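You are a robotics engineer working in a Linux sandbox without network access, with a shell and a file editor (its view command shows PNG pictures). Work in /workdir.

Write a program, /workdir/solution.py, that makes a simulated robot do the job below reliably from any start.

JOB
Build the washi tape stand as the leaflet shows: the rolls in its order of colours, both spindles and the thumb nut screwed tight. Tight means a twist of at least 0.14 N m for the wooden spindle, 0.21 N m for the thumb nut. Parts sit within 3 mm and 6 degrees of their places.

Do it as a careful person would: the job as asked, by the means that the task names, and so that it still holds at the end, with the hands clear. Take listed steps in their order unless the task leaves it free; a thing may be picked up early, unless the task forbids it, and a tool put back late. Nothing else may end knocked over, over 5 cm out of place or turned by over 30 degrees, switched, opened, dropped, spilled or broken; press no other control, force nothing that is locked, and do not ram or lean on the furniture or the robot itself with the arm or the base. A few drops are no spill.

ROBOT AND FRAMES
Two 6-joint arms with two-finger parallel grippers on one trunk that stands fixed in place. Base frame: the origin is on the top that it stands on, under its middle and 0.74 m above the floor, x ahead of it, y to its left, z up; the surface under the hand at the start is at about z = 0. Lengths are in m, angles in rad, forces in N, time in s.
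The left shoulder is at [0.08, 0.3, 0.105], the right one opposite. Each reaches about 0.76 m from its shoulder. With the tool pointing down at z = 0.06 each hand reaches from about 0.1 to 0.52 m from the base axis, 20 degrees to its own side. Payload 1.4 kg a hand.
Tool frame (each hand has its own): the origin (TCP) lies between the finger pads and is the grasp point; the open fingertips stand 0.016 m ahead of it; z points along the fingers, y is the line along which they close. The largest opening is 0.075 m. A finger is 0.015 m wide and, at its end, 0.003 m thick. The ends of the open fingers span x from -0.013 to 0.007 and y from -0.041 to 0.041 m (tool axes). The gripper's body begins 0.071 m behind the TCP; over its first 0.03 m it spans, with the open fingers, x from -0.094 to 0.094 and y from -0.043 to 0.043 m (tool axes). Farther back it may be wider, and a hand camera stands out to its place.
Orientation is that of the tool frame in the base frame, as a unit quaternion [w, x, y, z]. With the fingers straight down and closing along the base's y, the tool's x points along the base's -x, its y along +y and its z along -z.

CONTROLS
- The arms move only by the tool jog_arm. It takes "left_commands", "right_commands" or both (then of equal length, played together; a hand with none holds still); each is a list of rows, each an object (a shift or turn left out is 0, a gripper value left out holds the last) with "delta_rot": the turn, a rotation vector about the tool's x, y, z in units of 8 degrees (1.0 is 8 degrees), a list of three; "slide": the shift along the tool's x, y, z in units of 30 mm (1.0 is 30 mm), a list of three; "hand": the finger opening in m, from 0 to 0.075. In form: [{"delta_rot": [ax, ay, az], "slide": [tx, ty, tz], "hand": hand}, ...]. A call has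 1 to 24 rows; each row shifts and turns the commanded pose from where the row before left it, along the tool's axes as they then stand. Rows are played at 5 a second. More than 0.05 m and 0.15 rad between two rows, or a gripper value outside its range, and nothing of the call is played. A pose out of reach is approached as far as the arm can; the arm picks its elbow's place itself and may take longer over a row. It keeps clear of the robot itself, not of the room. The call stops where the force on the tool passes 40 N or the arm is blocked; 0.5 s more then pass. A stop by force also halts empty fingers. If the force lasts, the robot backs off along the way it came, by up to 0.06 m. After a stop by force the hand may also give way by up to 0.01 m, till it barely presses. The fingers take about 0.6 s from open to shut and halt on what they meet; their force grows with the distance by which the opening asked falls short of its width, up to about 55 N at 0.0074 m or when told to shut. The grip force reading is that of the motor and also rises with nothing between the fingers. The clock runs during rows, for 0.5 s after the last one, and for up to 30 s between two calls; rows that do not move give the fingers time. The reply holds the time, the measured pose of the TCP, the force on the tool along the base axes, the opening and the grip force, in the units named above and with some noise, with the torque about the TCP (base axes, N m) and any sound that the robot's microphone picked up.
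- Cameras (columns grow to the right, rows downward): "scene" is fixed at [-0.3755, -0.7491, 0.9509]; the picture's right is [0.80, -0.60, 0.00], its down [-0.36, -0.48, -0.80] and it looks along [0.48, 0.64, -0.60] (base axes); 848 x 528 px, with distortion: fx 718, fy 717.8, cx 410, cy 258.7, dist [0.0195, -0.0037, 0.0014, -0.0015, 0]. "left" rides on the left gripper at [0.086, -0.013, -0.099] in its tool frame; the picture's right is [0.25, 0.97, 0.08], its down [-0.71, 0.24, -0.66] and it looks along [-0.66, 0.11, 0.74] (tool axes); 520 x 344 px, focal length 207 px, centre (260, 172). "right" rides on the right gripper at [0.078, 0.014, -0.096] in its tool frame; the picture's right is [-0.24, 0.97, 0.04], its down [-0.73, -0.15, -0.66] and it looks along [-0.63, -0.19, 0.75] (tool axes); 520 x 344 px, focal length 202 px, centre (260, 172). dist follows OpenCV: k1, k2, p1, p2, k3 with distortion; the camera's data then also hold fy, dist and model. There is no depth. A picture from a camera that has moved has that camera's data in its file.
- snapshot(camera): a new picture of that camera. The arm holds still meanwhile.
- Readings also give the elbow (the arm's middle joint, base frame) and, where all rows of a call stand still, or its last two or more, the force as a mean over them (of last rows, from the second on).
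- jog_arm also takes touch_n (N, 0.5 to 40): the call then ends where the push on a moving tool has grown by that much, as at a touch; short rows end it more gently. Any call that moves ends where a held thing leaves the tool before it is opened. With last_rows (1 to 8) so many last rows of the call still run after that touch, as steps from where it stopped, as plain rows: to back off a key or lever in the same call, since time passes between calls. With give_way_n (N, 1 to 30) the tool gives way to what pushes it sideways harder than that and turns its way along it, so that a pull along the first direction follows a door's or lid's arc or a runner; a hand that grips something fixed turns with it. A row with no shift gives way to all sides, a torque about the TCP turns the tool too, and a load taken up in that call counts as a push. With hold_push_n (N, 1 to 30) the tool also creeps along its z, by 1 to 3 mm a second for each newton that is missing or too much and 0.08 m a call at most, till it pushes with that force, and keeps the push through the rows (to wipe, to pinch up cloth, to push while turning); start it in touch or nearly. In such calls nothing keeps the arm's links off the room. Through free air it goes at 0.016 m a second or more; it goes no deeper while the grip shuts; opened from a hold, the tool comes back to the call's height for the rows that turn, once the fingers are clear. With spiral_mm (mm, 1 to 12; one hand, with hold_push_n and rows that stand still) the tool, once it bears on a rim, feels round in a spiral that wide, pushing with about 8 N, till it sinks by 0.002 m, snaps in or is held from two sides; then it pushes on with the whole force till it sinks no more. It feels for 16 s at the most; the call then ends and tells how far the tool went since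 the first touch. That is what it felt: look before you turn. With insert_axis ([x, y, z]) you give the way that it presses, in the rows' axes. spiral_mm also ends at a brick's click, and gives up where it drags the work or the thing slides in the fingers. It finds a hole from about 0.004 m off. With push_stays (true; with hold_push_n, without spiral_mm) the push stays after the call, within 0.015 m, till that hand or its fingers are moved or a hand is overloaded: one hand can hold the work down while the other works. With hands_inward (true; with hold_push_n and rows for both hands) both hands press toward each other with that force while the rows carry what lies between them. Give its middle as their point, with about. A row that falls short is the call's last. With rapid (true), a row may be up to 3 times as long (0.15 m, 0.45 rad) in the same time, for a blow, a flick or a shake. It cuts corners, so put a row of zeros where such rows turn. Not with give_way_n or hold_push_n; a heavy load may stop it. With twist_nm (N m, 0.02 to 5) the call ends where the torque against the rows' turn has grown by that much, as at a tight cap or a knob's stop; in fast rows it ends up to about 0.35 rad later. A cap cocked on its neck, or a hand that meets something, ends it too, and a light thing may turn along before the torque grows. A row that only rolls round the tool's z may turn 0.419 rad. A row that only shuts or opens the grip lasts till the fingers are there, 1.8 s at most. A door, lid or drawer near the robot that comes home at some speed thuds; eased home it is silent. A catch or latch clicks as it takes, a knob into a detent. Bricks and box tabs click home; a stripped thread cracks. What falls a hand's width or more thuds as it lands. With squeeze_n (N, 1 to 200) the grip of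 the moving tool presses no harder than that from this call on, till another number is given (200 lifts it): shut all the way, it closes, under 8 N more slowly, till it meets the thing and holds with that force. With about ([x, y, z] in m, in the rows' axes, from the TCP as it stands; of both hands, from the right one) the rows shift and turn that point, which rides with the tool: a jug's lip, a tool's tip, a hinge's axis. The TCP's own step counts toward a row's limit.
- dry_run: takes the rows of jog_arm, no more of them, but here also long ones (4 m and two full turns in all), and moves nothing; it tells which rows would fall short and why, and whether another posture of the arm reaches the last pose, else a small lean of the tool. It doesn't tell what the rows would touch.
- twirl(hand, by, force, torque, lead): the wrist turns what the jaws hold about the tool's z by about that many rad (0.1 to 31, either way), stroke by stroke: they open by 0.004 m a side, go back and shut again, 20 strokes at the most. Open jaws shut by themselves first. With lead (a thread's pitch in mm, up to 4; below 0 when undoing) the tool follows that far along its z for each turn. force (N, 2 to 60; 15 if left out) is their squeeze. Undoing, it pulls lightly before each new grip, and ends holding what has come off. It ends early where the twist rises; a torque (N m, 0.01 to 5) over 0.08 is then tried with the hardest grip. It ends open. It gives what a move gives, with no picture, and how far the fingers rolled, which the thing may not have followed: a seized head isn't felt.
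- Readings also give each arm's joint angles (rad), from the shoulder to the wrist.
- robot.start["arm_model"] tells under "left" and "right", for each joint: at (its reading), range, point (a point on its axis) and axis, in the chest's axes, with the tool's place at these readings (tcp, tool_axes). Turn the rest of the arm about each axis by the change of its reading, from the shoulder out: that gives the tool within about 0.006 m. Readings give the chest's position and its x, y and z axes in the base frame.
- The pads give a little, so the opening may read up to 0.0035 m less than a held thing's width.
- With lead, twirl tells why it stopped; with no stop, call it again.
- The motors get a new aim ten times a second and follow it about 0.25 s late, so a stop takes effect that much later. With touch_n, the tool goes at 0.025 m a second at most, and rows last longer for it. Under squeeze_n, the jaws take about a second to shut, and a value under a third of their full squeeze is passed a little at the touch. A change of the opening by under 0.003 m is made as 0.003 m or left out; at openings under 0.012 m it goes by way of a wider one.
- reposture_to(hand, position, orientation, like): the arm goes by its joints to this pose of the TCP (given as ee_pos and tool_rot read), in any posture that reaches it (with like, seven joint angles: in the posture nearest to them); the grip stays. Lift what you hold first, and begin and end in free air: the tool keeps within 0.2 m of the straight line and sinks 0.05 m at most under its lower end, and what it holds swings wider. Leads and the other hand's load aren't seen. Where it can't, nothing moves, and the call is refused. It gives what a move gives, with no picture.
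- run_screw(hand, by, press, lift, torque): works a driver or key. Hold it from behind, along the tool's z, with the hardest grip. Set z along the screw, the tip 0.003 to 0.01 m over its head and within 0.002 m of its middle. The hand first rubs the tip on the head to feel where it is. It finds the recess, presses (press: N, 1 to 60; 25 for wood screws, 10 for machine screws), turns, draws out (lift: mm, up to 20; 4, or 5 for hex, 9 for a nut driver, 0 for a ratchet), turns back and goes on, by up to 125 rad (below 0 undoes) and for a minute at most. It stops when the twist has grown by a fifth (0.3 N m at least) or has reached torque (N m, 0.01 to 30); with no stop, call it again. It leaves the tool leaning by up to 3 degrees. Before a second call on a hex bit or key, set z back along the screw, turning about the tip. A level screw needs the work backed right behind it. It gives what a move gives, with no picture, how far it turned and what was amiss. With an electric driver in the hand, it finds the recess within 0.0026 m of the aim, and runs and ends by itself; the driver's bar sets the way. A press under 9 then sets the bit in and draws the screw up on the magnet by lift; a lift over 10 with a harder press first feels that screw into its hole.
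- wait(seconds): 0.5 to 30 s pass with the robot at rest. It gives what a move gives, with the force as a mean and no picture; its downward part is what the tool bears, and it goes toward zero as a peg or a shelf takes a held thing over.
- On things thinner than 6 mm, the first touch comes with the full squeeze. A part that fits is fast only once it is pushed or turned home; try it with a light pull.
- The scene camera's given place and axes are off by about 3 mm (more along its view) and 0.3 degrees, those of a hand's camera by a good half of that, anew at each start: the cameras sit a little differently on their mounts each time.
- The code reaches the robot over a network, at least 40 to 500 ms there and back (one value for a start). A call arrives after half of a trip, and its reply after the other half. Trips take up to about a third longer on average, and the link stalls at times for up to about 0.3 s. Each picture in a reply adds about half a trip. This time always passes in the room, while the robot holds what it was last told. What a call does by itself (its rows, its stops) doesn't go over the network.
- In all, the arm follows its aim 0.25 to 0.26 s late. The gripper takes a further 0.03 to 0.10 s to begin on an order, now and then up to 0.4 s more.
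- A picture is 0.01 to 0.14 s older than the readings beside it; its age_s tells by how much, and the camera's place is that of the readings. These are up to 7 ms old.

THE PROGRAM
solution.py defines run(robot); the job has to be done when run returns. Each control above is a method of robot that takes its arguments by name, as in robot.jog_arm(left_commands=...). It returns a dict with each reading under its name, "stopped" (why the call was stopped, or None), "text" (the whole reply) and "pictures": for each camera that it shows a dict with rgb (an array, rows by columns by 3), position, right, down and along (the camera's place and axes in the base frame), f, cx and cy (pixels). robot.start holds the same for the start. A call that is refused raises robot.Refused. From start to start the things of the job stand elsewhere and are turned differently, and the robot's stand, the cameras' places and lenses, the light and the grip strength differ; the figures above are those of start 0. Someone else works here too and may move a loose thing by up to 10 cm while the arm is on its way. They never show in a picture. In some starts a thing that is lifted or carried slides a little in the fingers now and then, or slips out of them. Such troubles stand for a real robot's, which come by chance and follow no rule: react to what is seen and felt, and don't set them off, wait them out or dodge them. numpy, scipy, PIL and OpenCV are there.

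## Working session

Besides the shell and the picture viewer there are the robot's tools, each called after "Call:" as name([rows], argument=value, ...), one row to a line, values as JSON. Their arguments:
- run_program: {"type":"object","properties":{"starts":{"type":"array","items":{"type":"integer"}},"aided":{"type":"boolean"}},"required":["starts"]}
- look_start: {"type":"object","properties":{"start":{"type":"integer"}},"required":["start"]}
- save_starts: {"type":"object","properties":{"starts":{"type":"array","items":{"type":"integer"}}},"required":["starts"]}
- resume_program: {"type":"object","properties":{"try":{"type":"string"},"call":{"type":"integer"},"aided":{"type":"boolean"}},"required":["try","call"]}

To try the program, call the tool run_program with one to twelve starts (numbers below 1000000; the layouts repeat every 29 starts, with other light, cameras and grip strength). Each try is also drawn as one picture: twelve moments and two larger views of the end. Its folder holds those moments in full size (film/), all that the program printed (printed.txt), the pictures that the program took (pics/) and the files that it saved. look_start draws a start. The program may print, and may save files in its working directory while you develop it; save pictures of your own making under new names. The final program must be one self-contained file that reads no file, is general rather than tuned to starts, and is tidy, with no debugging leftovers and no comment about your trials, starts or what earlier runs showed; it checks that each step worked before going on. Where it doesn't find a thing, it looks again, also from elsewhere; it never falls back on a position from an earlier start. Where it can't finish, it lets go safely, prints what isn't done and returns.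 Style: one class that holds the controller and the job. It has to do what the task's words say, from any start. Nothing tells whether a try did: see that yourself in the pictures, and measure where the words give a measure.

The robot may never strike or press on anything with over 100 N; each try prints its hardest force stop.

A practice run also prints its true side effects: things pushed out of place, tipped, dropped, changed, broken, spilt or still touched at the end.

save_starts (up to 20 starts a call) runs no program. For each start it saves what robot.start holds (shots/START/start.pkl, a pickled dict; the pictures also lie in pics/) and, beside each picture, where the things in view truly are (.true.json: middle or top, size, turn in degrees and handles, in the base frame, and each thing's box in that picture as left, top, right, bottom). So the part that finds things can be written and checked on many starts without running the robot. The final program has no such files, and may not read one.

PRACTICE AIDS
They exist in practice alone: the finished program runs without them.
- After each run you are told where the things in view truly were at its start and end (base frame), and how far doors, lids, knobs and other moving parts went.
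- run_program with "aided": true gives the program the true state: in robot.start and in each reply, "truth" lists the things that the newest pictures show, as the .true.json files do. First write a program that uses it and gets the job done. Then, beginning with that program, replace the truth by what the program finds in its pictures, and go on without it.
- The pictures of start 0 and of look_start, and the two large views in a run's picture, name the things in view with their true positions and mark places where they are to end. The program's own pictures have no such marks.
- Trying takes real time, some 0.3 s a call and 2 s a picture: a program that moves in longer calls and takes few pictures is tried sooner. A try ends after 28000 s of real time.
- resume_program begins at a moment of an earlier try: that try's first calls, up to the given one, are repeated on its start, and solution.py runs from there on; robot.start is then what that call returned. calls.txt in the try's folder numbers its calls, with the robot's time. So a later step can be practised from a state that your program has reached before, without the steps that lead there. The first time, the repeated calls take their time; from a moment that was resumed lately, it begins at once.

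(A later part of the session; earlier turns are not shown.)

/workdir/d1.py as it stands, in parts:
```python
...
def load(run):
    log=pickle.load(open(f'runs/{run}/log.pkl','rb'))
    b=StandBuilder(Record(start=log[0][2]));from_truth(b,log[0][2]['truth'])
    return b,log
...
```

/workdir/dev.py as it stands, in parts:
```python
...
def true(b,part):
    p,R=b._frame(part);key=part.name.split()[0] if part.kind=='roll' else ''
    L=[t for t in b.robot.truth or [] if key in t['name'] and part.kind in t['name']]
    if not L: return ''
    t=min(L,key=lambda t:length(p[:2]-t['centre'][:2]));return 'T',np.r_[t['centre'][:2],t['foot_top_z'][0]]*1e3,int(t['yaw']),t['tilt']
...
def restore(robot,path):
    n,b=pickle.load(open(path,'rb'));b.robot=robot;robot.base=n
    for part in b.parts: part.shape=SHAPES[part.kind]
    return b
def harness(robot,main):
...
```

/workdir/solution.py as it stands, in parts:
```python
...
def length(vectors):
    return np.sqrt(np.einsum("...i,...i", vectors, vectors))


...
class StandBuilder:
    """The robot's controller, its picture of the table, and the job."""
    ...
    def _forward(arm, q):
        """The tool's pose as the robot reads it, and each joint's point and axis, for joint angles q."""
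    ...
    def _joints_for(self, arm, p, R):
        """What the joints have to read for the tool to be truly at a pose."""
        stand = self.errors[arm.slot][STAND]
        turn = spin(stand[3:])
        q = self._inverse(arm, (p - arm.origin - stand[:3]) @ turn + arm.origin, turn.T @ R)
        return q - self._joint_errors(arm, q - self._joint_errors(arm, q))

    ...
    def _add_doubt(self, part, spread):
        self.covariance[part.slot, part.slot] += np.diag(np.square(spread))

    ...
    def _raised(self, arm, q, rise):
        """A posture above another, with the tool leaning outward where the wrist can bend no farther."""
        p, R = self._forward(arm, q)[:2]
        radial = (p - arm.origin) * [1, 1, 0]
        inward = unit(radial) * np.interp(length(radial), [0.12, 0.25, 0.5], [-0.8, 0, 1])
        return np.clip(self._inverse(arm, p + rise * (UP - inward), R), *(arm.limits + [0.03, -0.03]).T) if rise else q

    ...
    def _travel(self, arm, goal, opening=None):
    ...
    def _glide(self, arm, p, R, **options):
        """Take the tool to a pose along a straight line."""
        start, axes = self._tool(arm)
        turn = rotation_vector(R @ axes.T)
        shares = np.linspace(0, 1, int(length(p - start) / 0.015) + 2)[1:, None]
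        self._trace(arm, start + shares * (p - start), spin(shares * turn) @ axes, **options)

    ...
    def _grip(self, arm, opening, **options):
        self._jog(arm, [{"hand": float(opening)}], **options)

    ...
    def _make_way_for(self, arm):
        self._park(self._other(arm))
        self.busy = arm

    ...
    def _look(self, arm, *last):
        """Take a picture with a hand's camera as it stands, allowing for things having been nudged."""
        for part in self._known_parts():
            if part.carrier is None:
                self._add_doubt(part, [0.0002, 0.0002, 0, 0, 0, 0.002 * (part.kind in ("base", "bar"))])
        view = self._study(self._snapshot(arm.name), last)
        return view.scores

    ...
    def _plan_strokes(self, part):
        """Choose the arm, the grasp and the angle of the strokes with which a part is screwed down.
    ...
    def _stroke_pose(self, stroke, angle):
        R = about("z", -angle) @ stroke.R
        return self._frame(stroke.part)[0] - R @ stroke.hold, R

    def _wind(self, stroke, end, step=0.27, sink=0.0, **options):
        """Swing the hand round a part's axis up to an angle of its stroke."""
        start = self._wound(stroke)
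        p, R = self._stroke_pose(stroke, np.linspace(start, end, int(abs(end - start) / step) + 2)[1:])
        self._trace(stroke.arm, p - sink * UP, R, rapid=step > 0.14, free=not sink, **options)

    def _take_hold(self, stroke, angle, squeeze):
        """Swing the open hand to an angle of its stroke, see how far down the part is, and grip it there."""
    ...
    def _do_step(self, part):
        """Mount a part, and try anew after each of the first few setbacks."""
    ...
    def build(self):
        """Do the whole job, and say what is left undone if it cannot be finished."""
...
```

View /workdir/tmp/m1.jpg

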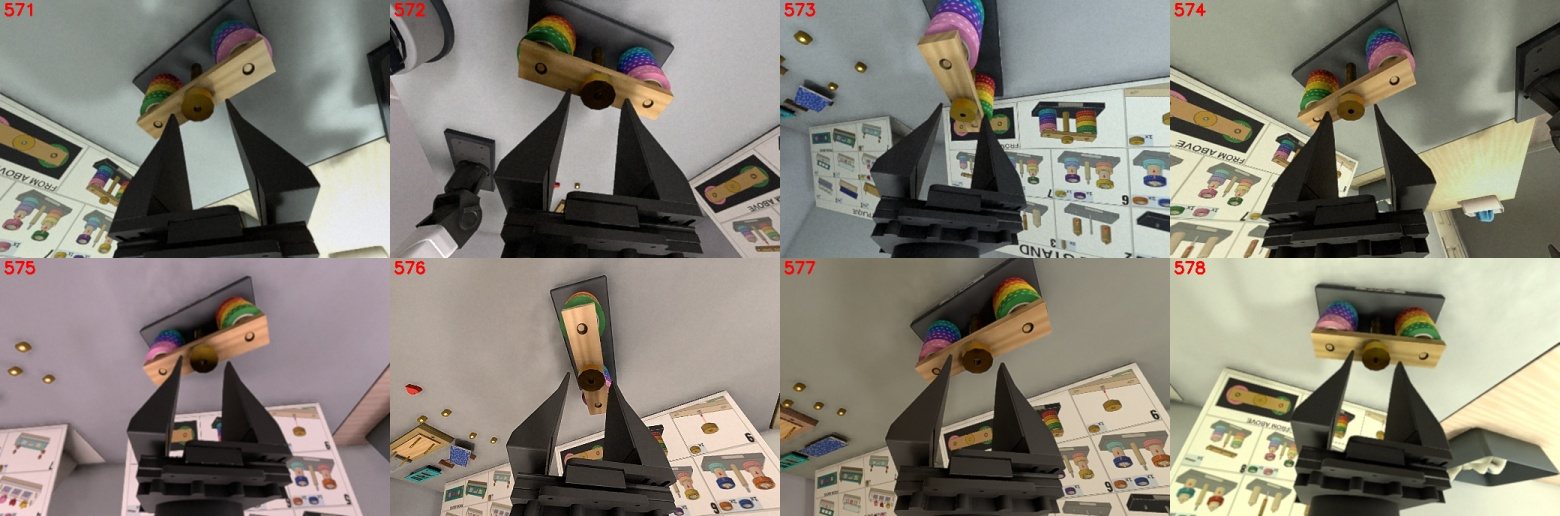

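View /workdir/runs/053_start571/film.png

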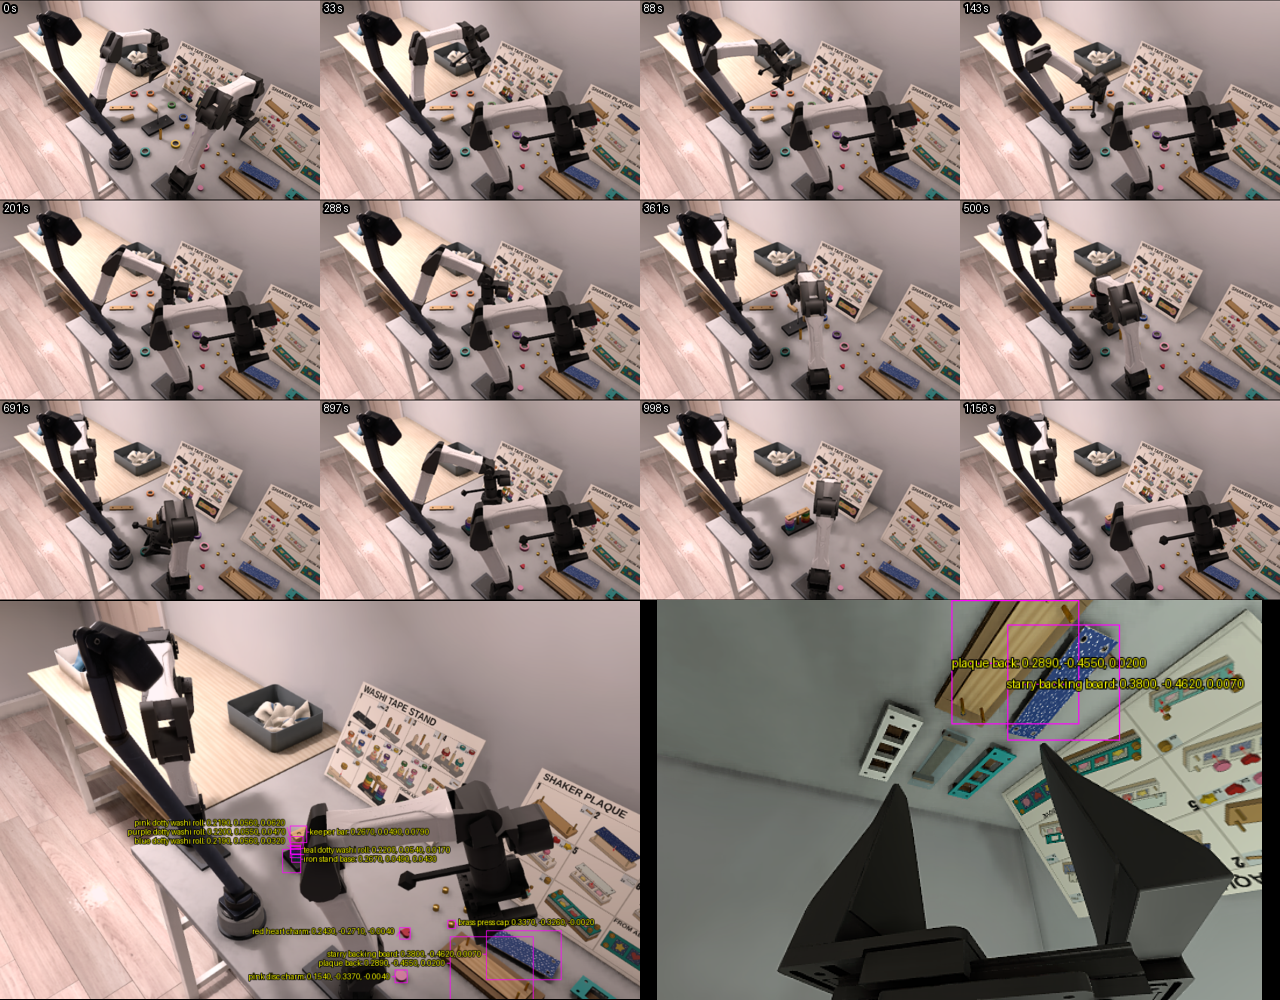

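Call:
run_program(starts=[579,580,581,582,583,584,585,586])

```text
start 579: the program ran to its end; ended at 1049 s after 626 calls; force stops 0; side effects: none; picture: runs/054_start579/film.png
truly, at the start (base frame, m): iron stand base middle [0.231, 0.062, 0.048], turned -10.0 degrees; brass tube middle [0.22, 0.198, 0.029], turned -103.0 degrees; red dotty washi roll middle [0.197, 0.264, 0.005], turned -158.0 degrees; orange dotty washi roll middle [0.362, 0.073, 0.005], turned -33.0 degrees; yellow dotty washi roll middle [0.028, 0.467, 0.005], turned -63.0 degrees; green dotty washi roll middle [0.45, 0.512, 0.005], turned -2.0 degrees; teal dotty washi roll middle [0.3, 0.293, 0.005], turned 65.0 degrees; blue dotty washi roll middle [0.332, 0.182, 0.005], turned -39.0 degrees; purple dotty washi roll middle [0.375, -0.067, 0.005], turned 178.0 degrees; pink dotty washi roll middle [0.398, 0.177, 0.005], turned 176.0 degrees; keeper bar middle [0.355, 0.436, 0.002], turned -167.0 degrees; wooden spindle middle [0.416, 0.358, 0.011], turned 173.0 degrees; wooden spindle middle [0.43, 0.249, 0.011], turned -165.0 degrees; starry backing board middle [0.363, -0.236, 0.011], turned -90.0 degrees; shaker plaque leaflet middle [0.556, -0.328, 0.13], turned -94.0 degrees; plaque back middle [0.256, -0.268, 0.025], turned -94.0 degrees
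truly, at the end (base frame, m): iron stand base middle [0.231, 0.063, 0.048], turned -9.0 degrees; brass tube middle [0.231, 0.063, 0.047], turned -173.0 degrees; red dotty washi roll middle [0.183, 0.072, 0.023], turned 139.0 degrees; orange dotty washi roll middle [0.185, 0.071, 0.038], turned -1.0 degrees; yellow dotty washi roll middle [0.184, 0.072, 0.053], turned 114.0 degrees; green dotty washi roll middle [0.183, 0.071, 0.068], turned -100.0 degrees; teal dotty washi roll middle [0.278, 0.056, 0.023], turned 4.0 degrees; blue dotty washi roll middle [0.278, 0.056, 0.038], turned -95.0 degrees; purple dotty washi roll middle [0.278, 0.057, 0.053], turned 173.0 degrees; pink dotty washi roll middle [0.28, 0.056, 0.068], turned -176.0 degrees; keeper bar middle [0.231, 0.063, 0.085], turned 170.0 degrees; wooden spindle middle [0.279, 0.056, 0.052], turned 160.0 degrees; wooden spindle middle [0.184, 0.071, 0.052], turned -53.0 degrees; thumb nut middle [0.231, 0.063, 0.097], turned -129.0 degrees; thick spacer frame middle [0.173, -0.468, 0.016], turned -94.0 degrees; clear pane middle [0.263, -0.474, 0.013], turned -94.0 degrees
The stand is built.

start 580: the program ran to its end; ended at 1038 s after 664 calls; force stops 0; side effects: none; picture: runs/054_start580/film.png
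truly, at the start (base frame, m): iron stand base middle [0.383, 0.088, 0.051], turned -91.0 degrees; brass tube middle [0.196, 0.02, 0.032], turned -101.0 degrees; orange dotty washi roll middle [0.259, 0.18, 0.007], turned 52.0 degrees; yellow dotty washi roll middle [0.464, -0.144, 0.007], turned -161.0 degrees; green dotty washi roll middle [0.273, 0.089, 0.007], turned -131.0 degrees; teal dotty washi roll middle [0.317, 0.316, 0.007], turned 39.0 degrees; blue dotty washi roll middle [0.185, 0.305, 0.007], turned 26.0 degrees; purple dotty washi roll middle [0.403, -0.208, 0.007], turned -76.0 degrees; pink dotty washi roll middle [0.114, 0.121, 0.007], turned 125.0 degrees; keeper bar middle [0.439, 0.295, 0.005], turned -133.0 degrees; wooden spindle middle [0.469, 0.179, 0.014], turned -38.0 degrees; wooden spindle middle [0.456, 0.065, 0.014], turned -75.0 degrees; thumb nut middle [0.299, -0.038, 0.007], turned 114.0 degrees; brass press cap middle [0.419, -0.267, 0.006], turned 86.0 degrees; brass press cap middle [0.358, -0.277, 0.006], turned 116.0 degrees; brass press cap middle [0.447, -0.305, 0.006], turned 117.0 degrees
truly, at the end (base frame, m): iron stand base middle [0.383, 0.087, 0.051], turned -90.0 degrees; brass tube middle [0.383, 0.087, 0.05], turned -113.0 degrees; red dotty washi roll middle [0.384, 0.136, 0.025], turned 172.0 degrees; orange dotty washi roll middle [0.384, 0.136, 0.04], turned -29.0 degrees; yellow dotty washi roll middle [0.384, 0.136, 0.055], turned -53.0 degrees; green dotty washi roll middle [0.384, 0.135, 0.07], turned -121.0 degrees; teal dotty washi roll middle [0.383, 0.04, 0.025], turned 92.0 degrees; blue dotty washi roll middle [0.382, 0.04, 0.04], turned -57.0 degrees; purple dotty washi roll middle [0.383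, 0.039, 0.055], turned -169.0 degrees; pink dotty washi roll middle [0.382, 0.04, 0.07], turned 132.0 degrees; keeper bar middle [0.383, 0.087, 0.087], turned 89.0 degrees; wooden spindle middle [0.383, 0.135, 0.054], turned 157.0 degrees; wooden spindle middle [0.382, 0.039, 0.054], turned 58.0 degrees; thumb nut middle [0.383, 0.087, 0.099], turned -132.0 degrees; yellow star charm middle [0.263, -0.342, 0.004], turned -68.0 degrees; plaque back middle [0.332, -0.483, 0.027], turned -89.0 degrees
The stand is built.

start 581: the program ran to its end; ended at 1076 s after 690 calls; force stops 0; side effects: none; picture: runs/054_start581/film.png
truly, at the start (base frame, m): iron stand base middle [0.32, 0.066, 0.048], turned 91.0 degrees; brass tube middle [0.149, 0.073, 0.029], turned -87.0 degrees; red dotty washi roll middle [0.393, 0.026, 0.005], turned -64.0 degrees; orange dotty washi roll middle [0.398, -0.173, 0.005], turned 62.0 degrees; yellow dotty washi roll middle [0.171, 0.335, 0.005], turned 148.0 degrees; green dotty washi roll middle [0.15, 0.28, 0.005], turned -25.0 degrees; teal dotty washi roll middle [0.22, 0.143, 0.005], turned -8.0 degrees; blue dotty washi roll middle [0.282, 0.216, 0.005], turned 152.0 degrees; purple dotty washi roll middle [0.324, -0.055, 0.005], turned 96.0 degrees; pink dotty washi roll middle [0.406, 0.128, 0.005], turned 32.0 degrees; keeper bar middle [0.342, 0.43, 0.002], turned 99.0 degrees; wooden spindle middle [0.238, -0.003, 0.011], turned -93.0 degrees; wooden spindle middle [0.155, -0.001, 0.011], turned 58.0 degrees; thumb nut middle [0.133, -0.067, 0.004], turned 150.0 degrees; brass press cap middle [0.337, -0.23, 0.004], turned 107.0 degrees; starry backing board middle [0.398, -0.412, 0.013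], turned -73.0 degrees
truly, at the end (base frame, m): iron stand base middle [0.32, 0.066, 0.048], turned 91.0 degrees; brass tube middle [0.32, 0.066, 0.047], turned -102.0 degrees; red dotty washi roll middle [0.32, 0.019, 0.023], turned -135.0 degrees; orange dotty washi roll middle [0.319, 0.019, 0.038], turned 154.0 degrees; yellow dotty washi roll middle [0.32, 0.019, 0.053], turned 33.0 degrees; green dotty washi roll middle [0.319, 0.018, 0.068], turned 166.0 degrees; teal dotty washi roll middle [0.319, 0.113, 0.023], turned 160.0 degrees; blue dotty washi roll middle [0.32, 0.113, 0.038], turned 50.0 degrees; purple dotty washi roll middle [0.319, 0.114, 0.053], turned 89.0 degrees; pink dotty washi roll middle [0.318, 0.113, 0.068], turned -6.0 degrees; keeper bar middle [0.319, 0.065, 0.085], turned -90.0 degrees; wooden spindle middle [0.32, 0.018, 0.052], turned 126.0 degrees; wooden spindle middle [0.319, 0.114, 0.052], turned -23.0 degrees; thumb nut middle [0.32, 0.066, 0.097], turned -160.0 degrees; plaque back middle [0.275, -0.404, 0.025], turned -90.0 degrees; thick spacer frame middle [0.206, -0.609, 0.016], turned -90.0 degrees
The stand is built.

start 582: the program ran to its end; ended at 1141 s after 663 calls; force stops 0; side effects: none; picture: runs/054_start582/film.png
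truly, at the start (base frame, m): iron stand base middle [0.355, 0.038, 0.042], turned 67.0 degrees; brass tube middle [0.264, -0.013, 0.023], turned -75.0 degrees; red dotty washi roll middle [0.25, -0.133, -0.002], turned 77.0 degrees; orange dotty washi roll middle [0.329, -0.156, -0.002], turned -2.0 degrees; yellow dotty washi roll middle [0.214, 0.061, -0.002], turned 172.0 degrees; green dotty washi roll middle [0.375, -0.233, -0.002], turned -96.0 degrees; teal dotty washi roll middle [0.102, -0.153, -0.002], turned -46.0 degrees; blue dotty washi roll middle [0.461, 0.167, -0.002], turned -178.0 degrees; purple dotty washi roll middle [0.337, 0.223, -0.002], turned 57.0 degrees; pink dotty washi roll middle [0.465, 0.227, -0.002], turned -93.0 degrees; keeper bar middle [0.237, 0.167, -0.004], turned 69.0 degrees; wooden spindle middle [0.485, 0.063, 0.005], turned -129.0 degrees; wooden spindle middle [0.434, -0.171, 0.005], turned -129.0 degrees; thumb nut middle [0.108, -0.043, -0.002], turned -111.0 degrees; brass press cap middle [0.35, -0.327, -0.003], turned 101.0 degrees; brass press cap middle [0.304, -0.364, -0.003], turned 44.0 degrees
truly, at the end (base frame, m): iron stand base middle [0.356, 0.038, 0.042], turned 66.0 degrees; brass tube middle [0.357, 0.037, 0.041], turned -24.0 degrees; red dotty washi roll middle [0.338, -0.006, 0.016], turned 109.0 degrees; orange dotty washi roll middle [0.336, -0.006, 0.031], turned -12.0 degrees; yellow dotty washi roll middle [0.337, -0.007, 0.046], turned 174.0 degrees; green dotty washi roll middle [0.337, -0.006, 0.061], turned -32.0 degrees; teal dotty washi roll middle [0.376, 0.081, 0.016], turned -42.0 degrees; blue dotty washi roll middle [0.376, 0.081, 0.031], turned -84.0 degrees; purple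 dotty washi roll middle [0.375, 0.082, 0.046], turned 26.0 degrees; pink dotty washi roll middle [0.377, 0.082, 0.061], turned 174.0 degrees; keeper bar middle [0.357, 0.038, 0.078], turned 66.0 degrees; wooden spindle middle [0.376, 0.082, 0.046], turned 132.0 degrees; wooden spindle middle [0.337, -0.006, 0.046], turned -7.0 degrees; thumb nut middle [0.356, 0.038, 0.09], turned 10.0 degrees; plaque back middle [0.262, -0.497, 0.019], turned -97.0 degrees; pink disc charm middle [0.16, -0.389, -0.005], turned -49.0 degrees
The stand is built.

start 583: the program ran to its end; ended at 946 s after 639 calls; force stops 0; side effects: none; picture: runs/054_start583/film.png
truly, at the start (base frame, m): iron stand base middle [0.315, 0.083, 0.047], turned -72.0 degrees; brass tube middle [0.386, -0.017, 0.029], turned -108.0 degrees; red dotty washi roll middle [0.195, 0.025, 0.004], turned -3.0 degrees; orange dotty washi roll middle [0.239, 0.237, 0.004], turned 142.0 degrees; yellow dotty washi roll middle [0.387, 0.245, 0.004], turned 155.0 degrees; green dotty washi roll middle [0.365, -0.074, 0.004], turned 94.0 degrees; teal dotty washi roll middle [0.4, -0.197, 0.004], turned 142.0 degrees; blue dotty washi roll middle [0.17, 0.18, 0.004], turned -121.0 degrees; purple dotty washi roll middle [0.263, -0.051, 0.004], turned -32.0 degrees; pink dotty washi roll middle [0.257, -0.214, 0.004], turned -46.0 degrees; keeper bar middle [0.39, 0.315, 0.002], turned 176.0 degrees; wooden spindle middle [0.466, 0.043, 0.011], turned -160.0 degrees; wooden spindle middle [0.46, -0.035, 0.011], turned 138.0 degrees; thumb nut middle [0.465, 0.171, 0.004], turned -167.0 degrees; brass press cap middle [0.413, -0.281, 0.003], turned 71.0 degrees; brass press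 cap middle [0.453, -0.301, 0.003], turned 116.0 degrees
truly, at the end (base frame, m): iron stand base middle [0.314, 0.083, 0.047], turned -72.0 degrees; brass tube middle [0.314, 0.082, 0.047], turned -154.0 degrees; red dotty washi roll middle [0.299, 0.128, 0.022], turned 130.0 degrees; orange dotty washi roll middle [0.298, 0.128, 0.037], turned 80.0 degrees; yellow dotty washi roll middle [0.299, 0.127, 0.052], turned 107.0 degrees; green dotty washi roll middle [0.299, 0.128, 0.067], turned 92.0 degrees; teal dotty washi roll middle [0.33, 0.037, 0.022], turned 65.0 degrees; blue dotty washi roll middle [0.33, 0.036, 0.037], turned -66.0 degrees; purple dotty washi roll middle [0.33, 0.036, 0.052], turned 0.0 degrees; pink dotty washi roll middle [0.33, 0.037, 0.067], turned -21.0 degrees; keeper bar middle [0.314, 0.083, 0.084], turned 108.0 degrees; wooden spindle middle [0.299, 0.128, 0.051], turned 52.0 degrees; wooden spindle middle [0.329, 0.037, 0.051], turned 74.0 degrees; thumb nut middle [0.314, 0.083, 0.096], turned -14.0 degrees; pink disc charm middle [0.253, -0.44, 0.001], turned -53.0 degrees; yellow star charm middle [0.201, -0.331, 0.001], turned -57.0 degrees
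The stand is built.

start 584: the program ran to its end; ended at 945 s after 625 calls; force stops 0; side effects: none; picture: runs/054_start584/film.png
truly, at the start (base frame, m): iron stand base middle [0.347, 0.172, 0.049], turned -94.0 degrees; brass tube middle [0.218, 0.248, 0.031], turned -50.0 degrees; red dotty washi roll middle [0.166, 0.341, 0.006], turned 44.0 degrees; orange dotty washi roll middle [0.468, 0.283, 0.006], turned 30.0 degrees; yellow dotty washi roll middle [0.427, 0.11, 0.006], turned 102.0 degrees; green dotty washi roll middle [0.436, 0.201, 0.006], turned -41.0 degrees; teal dotty washi roll middle [0.224, 0.362, 0.006], turned 131.0 degrees; blue dotty washi roll middle [0.255, 0.008, 0.006], turned 159.0 degrees; purple dotty washi roll middle [0.306, -0.057, 0.006], turned -53.0 degrees; keeper bar middle [0.345, 0.379, 0.004], turned -171.0 degrees; wooden spindle middle [0.144, 0.23, 0.013], turned -158.0 degrees; wooden spindle middle [0.198, 0.111, 0.013], turned 101.0 degrees; thumb nut middle [0.153, 0.03, 0.006], turned 22.0 degrees; starry backing board middle [0.366, -0.355, 0.014], turned -97.0 degrees; brass press cap middle [0.377, -0.2, 0.005], turned 53.0 degrees; shaker plaque leaflet middle [0.553, -0.417, 0.131], turned -97.0 degrees
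truly, at the end (base frame, m): iron stand base middle [0.347, 0.172, 0.049], turned -94.0 degrees; brass tube middle [0.348, 0.172, 0.049], turned -76.0 degrees; red dotty washi roll middle [0.351, 0.22, 0.024], turned 18.0 degrees; orange dotty washi roll middle [0.35, 0.22, 0.039], turned 177.0 degrees; yellow dotty washi roll middle [0.351, 0.22, 0.054], turned -3.0 degrees; green dotty washi roll middle [0.351, 0.219, 0.069], turned 41.0 degrees; teal dotty washi roll middle [0.344, 0.123, 0.024], turned 107.0 degrees; blue dotty washi roll middle [0.344, 0.124, 0.039], turned 170.0 degrees; purple dotty washi roll middle [0.344, 0.123, 0.054], turned -48.0 degrees; pink dotty washi roll middle [0.345, 0.123, 0.069], turned -118.0 degrees; keeper bar middle [0.348, 0.171, 0.086], turned 86.0 degrees; wooden spindle middle [0.344, 0.124, 0.053], turned -83.0 degrees; wooden spindle middle [0.351, 0.219, 0.053], turned 113.0 degrees; thumb nut middle [0.347, 0.172, 0.098], turned 163.0 degrees; thick spacer frame middle [0.163, -0.537, 0.018], turned -97.0 degrees; plaque back middle [0.257, -0.342, 0.026], turned -97.0 degrees
The stand is built.

start 585: the program ran to its end; ended at 1183 s after 682 calls; force stops 0; side effects: none; picture: runs/054_start585/film.png
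truly, at the start (base frame, m): iron stand base middle [0.353, 0.099, 0.042], turned -78.0 degrees; brass tube middle [0.335, -0.016, 0.023], turned -59.0 degrees; red dotty washi roll middle [0.468, 0.176, -0.002], turned -173.0 degrees; orange dotty washi roll middle [0.49, 0.007, -0.002], turned 69.0 degrees; yellow dotty washi roll middle [0.24, -0.13, -0.002], turned -61.0 degrees; green dotty washi roll middle [0.198, 0.283, -0.002], turned -55.0 degrees; teal dotty washi roll middle [0.305, 0.228, -0.002], turned 98.0 degrees; blue dotty washi roll middle [0.409, -0.022, -0.002], turned -141.0 degrees; purple dotty washi roll middle [0.208, 0.199, -0.002], turned -35.0 degrees; pink dotty washi roll middle [0.496, -0.137, -0.002], turned 71.0 degrees; keeper bar middle [0.337, 0.304, -0.004], turned 180.0 degrees; wooden spindle middle [0.174, 0.122, 0.005], turned 178.0 degrees; wooden spindle middle [0.097, 0.044, 0.005], turned 164.0 degrees; thumb nut middle [0.265, 0.039, -0.002], turned -13.0 degrees; brass press cap middle [0.416, -0.317, -0.003], turned 45.0 degrees; brass press cap middle [0.371, -0.262, -0.003], turned 143.0 degrees
truly, at the end (base frame, m): iron stand base middle [0.353, 0.099, 0.042], turned -78.0 degrees; brass tube middle [0.354, 0.098, 0.041], turned -86.0 degrees; red dotty washi roll middle [0.344, 0.146, 0.016], turned -5.0 degrees; orange dotty washi roll middle [0.343, 0.145, 0.031], turned -96.0 degrees; yellow dotty washi roll middle [0.343, 0.146, 0.046], turned -146.0 degrees; green dotty washi roll middle [0.343, 0.146, 0.061], turned -167.0 degrees; teal dotty washi roll middle [0.362, 0.052, 0.016], turned -22.0 degrees; blue dotty washi roll middle [0.362, 0.052, 0.031], turned -74.0 degrees; purple dotty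 washi roll middle [0.363, 0.052, 0.046], turned -71.0 degrees; pink dotty washi roll middle [0.362, 0.051, 0.061], turned 146.0 degrees; keeper bar middle [0.353, 0.099, 0.078], turned 101.0 degrees; wooden spindle middle [0.363, 0.052, 0.046], turned -70.0 degrees; wooden spindle middle [0.344, 0.146, 0.046], turned 98.0 degrees; thumb nut middle [0.353, 0.099, 0.09], turned 111.0 degrees; plaque back middle [0.378, -0.43, 0.019], turned -84.0 degrees; thick spacer frame middle [0.329, -0.641, 0.01], turned -84.0 degrees
The stand is built.

start 586: the program ran to its end; ended at 1109 s after 666 calls; force stops 0; side effects: none; picture: runs/054_start586/film.png
truly, at the start (base frame, m): iron stand base middle [0.236, 0.112, 0.048], turned -91.0 degrees; brass tube middle [0.187, -0.014, 0.03], turned -79.0 degrees; red dotty washi roll middle [0.164, 0.362, 0.005], turned -72.0 degrees; orange dotty washi roll middle [0.219, -0.184, 0.005], turned -80.0 degrees; yellow dotty washi roll middle [0.244, -0.087, 0.005], turned -172.0 degrees; green dotty washi roll middle [0.245, 0.266, 0.005], turned -98.0 degrees; teal dotty washi roll middle [0.145, 0.238, 0.005], turned -108.0 degrees; blue dotty washi roll middle [0.31, -0.042, 0.005], turned 39.0 degrees; purple dotty washi roll middle [0.012, -0.122, 0.005], turned 144.0 degrees; pink dotty washi roll middle [0.309, 0.038, 0.005], turned -112.0 degrees; keeper bar middle [0.319, 0.3, 0.003], turned 100.0 degrees; wooden spindle middle [0.145, 0.033, 0.012], turned -82.0 degrees; wooden spindle middle [0.376, -0.104, 0.012], turned -146.0 degrees; thumb nut middle [0.013, 0.132, 0.005], turned 14.0 degrees; brass press cap middle [0.376, -0.262, 0.004], turned 52.0 degrees; starry backing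 board middle [0.393, -0.443, 0.013], turned -113.0 degrees
truly, at the end (base frame, m): iron stand base middle [0.235, 0.113, 0.048], turned -91.0 degrees; brass tube middle [0.234, 0.113, 0.048], turned -107.0 degrees; red dotty washi roll middle [0.235, 0.16, 0.023], turned 7.0 degrees; orange dotty washi roll middle [0.236, 0.161, 0.038], turned -86.0 degrees; yellow dotty washi roll middle [0.236, 0.16, 0.053], turned 169.0 degrees; green dotty washi roll middle [0.235, 0.161, 0.068], turned 159.0 degrees; teal dotty washi roll middle [0.234, 0.064, 0.023], turned 101.0 degrees; blue dotty washi roll middle [0.233, 0.064, 0.038], turned 50.0 degrees; purple dotty washi roll middle [0.234, 0.065, 0.053], turned -109.0 degrees; pink dotty washi roll middle [0.235, 0.064, 0.068], turned -164.0 degrees; keeper bar middle [0.234, 0.113, 0.085], turned 89.0 degrees; wooden spindle middle [0.234, 0.065, 0.052], turned 24.0 degrees; wooden spindle middle [0.235, 0.161, 0.052], turned 10.0 degrees; thumb nut middle [0.235, 0.113, 0.097], turned 98.0 degrees; plaque back middle [0.272, -0.448, 0.025], turned -87.0 degrees; brass press cap middle [0.227, -0.307, 0.004], turned 131.0 degrees
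The stand is built.
```

```bash
cd /workdir && cat probe.py | head -20; for d in runs/052*; do echo $d $(grep 'MOUNTED.*spindle' $d/out.txt | sed -E 's/.*spindle \[[^]]*\] \(T \[[^]]*\] (-?[0-9]+).*/\1/') $(grep ' tightened' $d/out.txt | head -2 | sed 's/.*tightened//; s/0\.//g'); done; grep -E 'STEP (left|right|thumb|brass)' runs/052_start529/out.txt runs/052_start540/out.txt
```

```text
def run(robot):
    for r in (robot.start, robot.wait(seconds=1)):
        print({k:r[k] for k in r if k.startswith('left') and 'elbow' not in k})
    r=robot.snapshot(camera='left')
    print([(t['name'],t['centre'],t['yaw'],t['tilt']) for t in r['truth'] if 'base' in t['name'] or 'nut' in t['name']])
runs/052_start527 -21 -90 [27 19 24 28 31 42] [24 27 18 33 62]
runs/052_start529 179 -147 [21 30 36 25] [20 20 21 30 50]
runs/052_start536 -101 167 [22 22 27 20 33 33 48] [19 32 25 42]
runs/052_start537 95 96 [09 21 22 23 23 49] [19 19 19 23 39]
runs/052_start538 -101 124 [20 18 22 26 19 51] [26 27 28 69]
runs/052_start539 -107 146 [21 19 20 27 22 38 22 26 46] [21 21 27 27 56]
runs/052_start540 -7 167 [19 19 27 53] [18 22 30 26 33]
runs/052_start541 -166 92 [23 23 31 45] [25 21 25 23 34 49]
runs/052_start529/out.txt:#28 48s == STEP left spindle
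runs/052_start529/out.txt:#169 316s == STEP right spindle
runs/052_start529/out.txt:#286 528s == STEP brass tube
runs/052_start529/out.txt:#540 791s == STEP thumb nut
runs/052_start540/out.txt:#28 51s == STEP left spindle
runs/052_start540/out.txt:#164 358s == STEP right spindle
runs/052_start540/out.txt:#281 574s == STEP brass tube
runs/052_start540/out.txt:#557 934s == STEP thumb nut
```

```bash
cd /workdir && cat > torq.py <<'EOF'
import sys,glob; sys.path.insert(0,'/workdir')
from dev import *
CASES=[('052_start529',169,'left spindle'),('052_start540',281,'right spindle'),('052_start529',540,'thumb nut')]
def main(r):
    def dist(c):
        n,b=pickle.load(open(f'/workdir/runs/{c[0]}/ck_{c[1]}.pkl','rb'))
        return sum(length(b._forward(a,a.q)[0]-r.start[a.name+'_ee_pos']) for a in b.arms.values())
    c=min(CASES,key=dist);print(c,dist(c))
    b=restore(r,f'/workdir/runs/{c[0]}/ck_{c[1]}.pkl')
    part=[p for p in b.parts if p.name==c[2]][0]
    if part.kind=='nut': b._do_step(part)
    s=b._plan_strokes(part);arm=s.arm;b._make_way_for(arm)
    q=b._joints_for(arm,*b._stroke_pose(s,s.angle/2));b._travel(arm,b._raised(arm,q,.03),part.opening);b._look(arm,part);b._glide(arm,*b._stroke_pose(s,s.angle/2))
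    A=s.angle/2+np.linspace(-.28,.3,24)
    b._wind(s,s.angle/2-.3);o=[]
    for a in A[:12]: b._wind(s,a,.1,.0002);o.append(arm.twist)
    print('RES baseline',np.mean(o[2:]).round(3),np.array(o))
    b._take_hold(s,s.angle/2-.3,200);o=['start %d'%b.true(part)[2]]
    for a in A:
        b._wind(s,a,.1,.0002);t=np.mean([r.wait(seconds=.5)[arm.name+'_moment'][2] for _ in range(3)]);r.snapshot(camera=arm.name);o.append('%.2f:%d'%(t,b.true(part)[2]))
        if t>.6: break
    print('RES',*o)
def run(robot):
    harness(robot,main);print(''.join(l for l in open('out.txt') if 'RES' in l or 'tightened' in l))
EOF
cp solution.py final_v3.py; rm -rf src_bak12; cp -r src src_bak12; cp torq.py solution.py
```

```text
(no output)
```

Call:
resume_program(try="052_start529", call=169, aided=true)

```text
start 529: the program ran to its end; ended at 433 s after 139 calls; force stops 0; side effects: washi spindle1 is still touched; picture: runs/055_start529/film.png
truly, at the start (base frame, m): iron stand base middle [0.305, 0.164, 0.042], turned 18.0 degrees; brass tube middle [0.329, 0.023, 0.023], turned -75.0 degrees; red dotty washi roll middle [0.478, 0.035, -0.002], turned -79.0 degrees; orange dotty washi roll middle [0.281, 0.08, -0.002], turned 114.0 degrees; yellow dotty washi roll middle [0.132, 0.217, -0.002], turned 94.0 degrees; green dotty washi roll middle [0.367, 0.057, -0.002], turned -163.0 degrees; teal dotty washi roll middle [0.122, -0.002, -0.002], turned -18.0 degrees; blue dotty washi roll middle [0.467, 0.189, -0.002], turned 21.0 degrees; purple dotty washi roll middle [0.161, -0.089, -0.002], turned -73.0 degrees; pink dotty washi roll middle [0.407, -0.138, -0.002], turned -137.0 degrees; keeper bar middle [0.308, 0.375, -0.004], turned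 -28.0 degrees; wooden spindle middle [0.21, 0.006, 0.005], turned 92.0 degrees; wooden spindle middle [0.412, -0.071, 0.005], turned 6.0 degrees; thumb nut middle [0.423, 0.067, -0.002], turned 33.0 degrees; brass press cap middle [0.394, -0.308, -0.003], turned 139.0 degrees; brass press cap middle [0.358, -0.257, -0.003], turned 133.0 degrees
truly, at the end (base frame, m): iron stand base middle [0.304, 0.164, 0.042], turned 16.0 degrees; brass tube middle [0.329, 0.023, 0.023], turned -75.0 degrees; red dotty washi roll middle [0.478, 0.035, -0.002], turned -79.0 degrees; orange dotty washi roll middle [0.281, 0.08, -0.002], turned 114.0 degrees; yellow dotty washi roll middle [0.132, 0.217, -0.002], turned 94.0 degrees; green dotty washi roll middle [0.367, 0.057, -0.002], turned -163.0 degrees; teal dotty washi roll middle [0.122, -0.002, -0.002], turned -18.0 degrees; blue dotty washi roll middle [0.467, 0.189, -0.002], turned 21.0 degrees; purple dotty washi roll middle [0.161, -0.089, -0.002], turned -73.0 degrees; pink dotty washi roll middle [0.407, -0.138, -0.002], turned -137.0 degrees; keeper bar middle [0.308, 0.375, -0.004], turned -28.0 degrees; wooden spindle middle [0.21, 0.006, 0.005], turned 92.0 degrees; wooden spindle middle [0.258, 0.152, 0.045], turned 177.0 degrees; thumb nut middle [0.423, 0.067, -0.002], turned 33.0 degrees; pink disc charm middle [0.253, -0.385, -0.005], turned -44.0 degrees; plaque back middle [0.32, -0.416, 0.018], turned -92.0 degrees
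RES baseline 0.035 [0.04 0.01 0.02 0.02 0.04 0.04 0.03 0.05 0.02 0.06 0.05 0.02]
RES start 179 0.18:179 0.29:178 0.34:178 0.40:178 0.38:177 0.39:177 0.37:177 0.34:177 0.34:177 0.30:177 0.28:177 0.29:177 0.35:177 0.31:177 0.29:177 0.41:177 0.45:177 0.47:177 0.45:177 0.45:177 0.44:177 0.42:177 0.40:177 0.37:177
```

Call:
resume_program(try="052_start540", call=281, aided=true)

```text
start 540: the program ran to its end; ended at 717 s after 143 calls; force stops 0; side effects: washi spindle0 is still touched; picture: runs/056_start540/film.png
truly, at the start (base frame, m): iron stand base middle [0.394, 0.044, 0.05], turned -78.0 degrees; brass tube middle [0.234, -0.002, 0.032], turned -103.0 degrees; red dotty washi roll middle [0.18, 0.025, 0.007], turned -76.0 degrees; orange dotty washi roll middle [0.409, -0.105, 0.007], turned -178.0 degrees; yellow dotty washi roll middle [0.461, 0.189, 0.007], turned -11.0 degrees; green dotty washi roll middle [0.085, -0.072, 0.007], turned -167.0 degrees; teal dotty washi roll middle [0.479, 0.055, 0.007], turned -145.0 degrees; blue dotty washi roll middle [0.211, -0.124, 0.007], turned 149.0 degrees; purple dotty washi roll middle [0.284, 0.164, 0.007], turned -113.0 degrees; pink dotty washi roll middle [0.146, 0.193, 0.007], turned 69.0 degrees; keeper bar middle [0.337, 0.318, 0.005], turned 65.0 degrees; wooden spindle middle [0.294, 0.222, 0.014], turned 165.0 degrees; wooden spindle middle [0.482, 0.312, 0.014], turned 22.0 degrees; thumb nut middle [0.379, -0.163, 0.007], turned -26.0 degrees; brass press cap middle [0.372, -0.33, 0.006], turned 61.0 degrees; brass press cap middle [0.389, -0.245, 0.006], turned 99.0 degrees
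truly, at the end (base frame, m): iron stand base middle [0.394, 0.041, 0.051], turned -80.0 degrees; brass tube middle [0.234, -0.002, 0.032], turned -103.0 degrees; red dotty washi roll middle [0.18, 0.025, 0.007], turned -76.0 degrees; orange dotty washi roll middle [0.409, -0.105, 0.007], turned -178.0 degrees; yellow dotty washi roll middle [0.461, 0.189, 0.007], turned -11.0 degrees; green dotty washi roll middle [0.085, -0.072, 0.007], turned -167.0 degrees; teal dotty washi roll middle [0.479, 0.055, 0.007], turned -145.0 degrees; blue dotty washi roll middle [0.211, -0.124, 0.007], turned 149.0 degrees; purple dotty washi roll middle [0.284, 0.164, 0.007], turned -113.0 degrees; pink dotty washi roll middle [0.146, 0.193, 0.007], turned 69.0 degrees; keeper bar middle [0.337, 0.318, 0.005], turned 65.0 degrees; wooden spindle middle [0.403, -0.006, 0.054], turned 162.0 degrees; wooden spindle middle [0.385, 0.088, 0.054], turned -9.0 degrees; thumb nut middle [0.379, -0.163, 0.007], turned -26.0 degrees; plaque back middle [0.291, -0.427, 0.027], turned -95.0 degrees; washi stand leaflet middle [0.642, 0.073, 0.132], turned -95.0 degrees
RES baseline 0.012 [-0.02  0.02 -0.02  0.03  0.03  0.02  0.03 -0.01  0.03  0.01  0.01 -0.01]
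RES start 167 0.11:167 0.28:167 0.28:167 0.29:167 0.29:167 0.27:167 0.25:167 0.27:167 0.29:167 0.33:167 0.37:167 0.43:167 0.46:167 0.38:165 0.42:165 0.46:164 0.47:164 0.34:162 0.41:162 0.41:162 0.38:162 0.36:162 0.33:162 0.29:162
```

Call:
resume_program(try="052_start529", call=540, aided=true)

```text
start 529: the program ran to its end; ended at 1076 s after 233 calls; force stops 0; side effects: washi nut is still touched; picture: runs/057_start529/film.png
truly, at the start (base frame, m): iron stand base middle [0.305, 0.164, 0.042], turned 18.0 degrees; brass tube middle [0.329, 0.023, 0.023], turned -75.0 degrees; red dotty washi roll middle [0.478, 0.035, -0.002], turned -79.0 degrees; orange dotty washi roll middle [0.281, 0.08, -0.002], turned 114.0 degrees; yellow dotty washi roll middle [0.132, 0.217, -0.002], turned 94.0 degrees; green dotty washi roll middle [0.367, 0.057, -0.002], turned -163.0 degrees; teal dotty washi roll middle [0.122, -0.002, -0.002], turned -18.0 degrees; blue dotty washi roll middle [0.467, 0.189, -0.002], turned 21.0 degrees; purple dotty washi roll middle [0.161, -0.089, -0.002], turned -73.0 degrees; pink dotty washi roll middle [0.407, -0.138, -0.002], turned -137.0 degrees; keeper bar middle [0.308, 0.375, -0.004], turned -28.0 degrees; wooden spindle middle [0.21, 0.006, 0.005], turned 92.0 degrees; wooden spindle middle [0.412, -0.071, 0.005], turned 6.0 degrees; thumb nut middle [0.423, 0.067, -0.002], turned 33.0 degrees; brass press cap middle [0.394, -0.308, -0.003], turned 139.0 degrees; brass press cap middle [0.358, -0.257, -0.003], turned 133.0 degrees
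truly, at the end (base frame, m): iron stand base middle [0.304, 0.165, 0.042], turned 16.0 degrees; brass tube middle [0.305, 0.165, 0.041], turned -12.0 degrees; red dotty washi roll middle [0.257, 0.153, 0.016], turned -76.0 degrees; orange dotty washi roll middle [0.257, 0.152, 0.031], turned 76.0 degrees; yellow dotty washi roll middle [0.257, 0.152, 0.046], turned 88.0 degrees; green dotty washi roll middle [0.257, 0.153, 0.061], turned -50.0 degrees; teal dotty washi roll middle [0.35, 0.179, 0.016], turned -85.0 degrees; blue dotty washi roll middle [0.35, 0.178, 0.031], turned -77.0 degrees; purple dotty washi roll middle [0.35, 0.178, 0.046], turned -34.0 degrees; pink dotty washi roll middle [0.35, 0.179, 0.061], turned -88.0 degrees; keeper bar middle [0.305, 0.165, 0.078], turned 15.0 degrees; wooden spindle middle [0.35, 0.178, 0.045], turned -149.0 degrees; wooden spindle middle [0.258, 0.152, 0.045], turned 177.0 degrees; thumb nut middle [0.304, 0.165, 0.09], turned 68.0 degrees; pink disc charm middle [0.253, -0.385, -0.005], turned -44.0 degrees; plaque back middle [0.32, -0.416, 0.018], turned -92.0 degrees
#630 955s tightened [0.15 0.30 0.25 0.27 0.40 0.47]
RES baseline 0.002 [ 0.01  0.01  0.   -0.03  0.    0.01  0.03  0.    0.02 -0.01 -0.01  0.01]
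RES start 86 0.04:86 0.13:86 0.15:86 0.09:86 0.11:86 0.21:85 0.23:85 0.26:85 0.30:84 0.31:84 0.36:83 0.38:82 0.40:81 0.40:80 0.43:79 0.41:78 0.44:77 0.51:76 0.48:74 0.44:73 0.50:72 0.47:71 0.50:70 0.43:68
```

```bash
cd /workdir && cp final_v3.py solution.py; cat > nutend.py <<'EOF'
import glob,re,sys,numpy as np,collections
D=collections.defaultdict(list)
for f in sorted(glob.glob('runs/*/out.txt')):
    t=open(f).read()
    if 'MOUNTED thumb' not in t: continue
    s=int(f.split('start')[1].split('/')[0])
    M=[l for l in t.split('\n') if 'MOUNTED thumb' in l][0]
    y=[int(v) for v in re.findall(r'\(T \[[^\]]*\] (-?\d+) \d+\)',M)]
    tilt=re.findall(r' screw \w+ (\S+)',t)[-1]
    if len(y)==2: D[s%29].append('%s:%d(t%d)'%(f[5:8],(y[0]-y[1])%360,abs(float(tilt))))
for k in sorted(D): print(k,*D[k])
EOF
python3 nutend.py
```

```text
0 023:178(t0) 031:315(t0) 036:314(t0) 044:313(t0)
1 038:198(t0)
2 023:207(t0) 038:210(t0)
3 023:58(t21) 038:47(t0)
4 031:254(t0) 036:265(t0)
5 021:76(t0) 038:191(t0) 045:311(t7) 052:184(t0)
6 031:181(t0) 038:178(t0)
7 038:75(t0) 044:69(t0) 052:70(t0) 057:68(t0)
8 023:97(t0) 037:224(t0) 044:96(t0)
9 020:13(t0) 037:199(t0) 044:15(t0)
10 025:187(t0) 039:313(t0) 044:149(t0)
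11 031:347(t0) 037:141(t0) 044:358(t0)
12 025:230(t0) 038:352(t0) 044:220(t0)
13 021:193(t0) 037:27(t0) 044:190(t0)
14 031:101(t0) 032:128(t0) 036:79(t0) 045:283(t0) 052:111(t0)
15 020:281(t0) 038:300(t0) 042:294(t0) 042:258(t0) 052:302(t0)
16 021:265(t0) 037:23(t7) 041:147(t7) 052:104(t7)
17 017:97(t0) 020:94(t0) 037:337(t0) 041:59(t0) 052:103(t0)
18 021:248(t7) 037:10(t7) 041:22(t7) 052:207(t7)
19 021:100(t0) 032:104(t0) 039:108(t0) 052:115(t0)
20 023:187(t0) 032:193(t0) 039:186(t0) 041:301(t0)
21 025:190(t0) 032:212(t0) 039:210(t0) 041:266(t0)
22 023:82(t21) 032:55(t21) 036:1(t21)
23 025:10(t7) 032:47(t7) 039:53(t7) 042:55(t7)
24 017:51(t7) 021:277(t0) 023:90(t0) 032:157(t7) 039:187(t7) 042:89(t7)
25 025:227(t0) 036:266(t0) 042:232(t0)
26 031:44(t0) 039:39(t0) 042:41(t0)
27 031:183(t0) 036:258(t0) 042:186(t0)
28 031:250(t0) 036:209(t0) 042:225(t0)
```

```bash
cd /workdir && cat > torq2.py <<'EOF'
import sys,glob; sys.path.insert(0,'/workdir')
from dev import *
plan=StandBuilder._plan_strokes;screw=StandBuilder._screw_down
def planned(b,part):
    b.last_stroke=plan(b,part);return b.last_stroke
def probed(b,part):
    screw(b,part);s=b.last_stroke;arm=s.arm;r=b.robot
    def rel():
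        try: return (b.true(part)[2]-b.true(b.base)[2]),b.true(b.base)[2]
        except IndexError: return None
    A=s.angle/2+np.linspace(-.28,.3,24)
    b._wind(s,s.angle/2-.3);o=[]
    for a in A[:10]: b._wind(s,a,.1,.0002);o.append(arm.twist)
    b._take_hold(s,s.angle/2-.3,200);y0=rel();o=['%s tilt %d friction %.2f |'%(part.name[:5],np.degrees(np.arccos(-s.R[2,2])),np.mean(o[3:]))];n=0
    for a in A[:14]:
        b._wind(s,a,.1,.0002);t=np.mean([r.wait(seconds=.5)[arm.name+'_moment'][2] for _ in range(3)]);r.snapshot(camera=arm.name);y=rel()
        if not(y and y0): continue
        d=[(u-v+180)%360-180 for u,v in zip(y0,y)]
        o.append('%.0f'%(100*t)+(':%d'%d[0] if d[0] else '')+'b'*(d[1]>1));n+=t>.42
        if n>1 or d[0]>6: break
    print('RES',*o);b._grip(arm,part.opening);b._add_doubt(b.base,[0.002,0.002,0,0,0,0.05])
StandBuilder._plan_strokes=planned;StandBuilder._screw_down=probed
def main(r): StandBuilder(r).build()
def run(robot): harness(robot,main)
EOF
cp torq2.py solution.py
```

```text
(no output)
```

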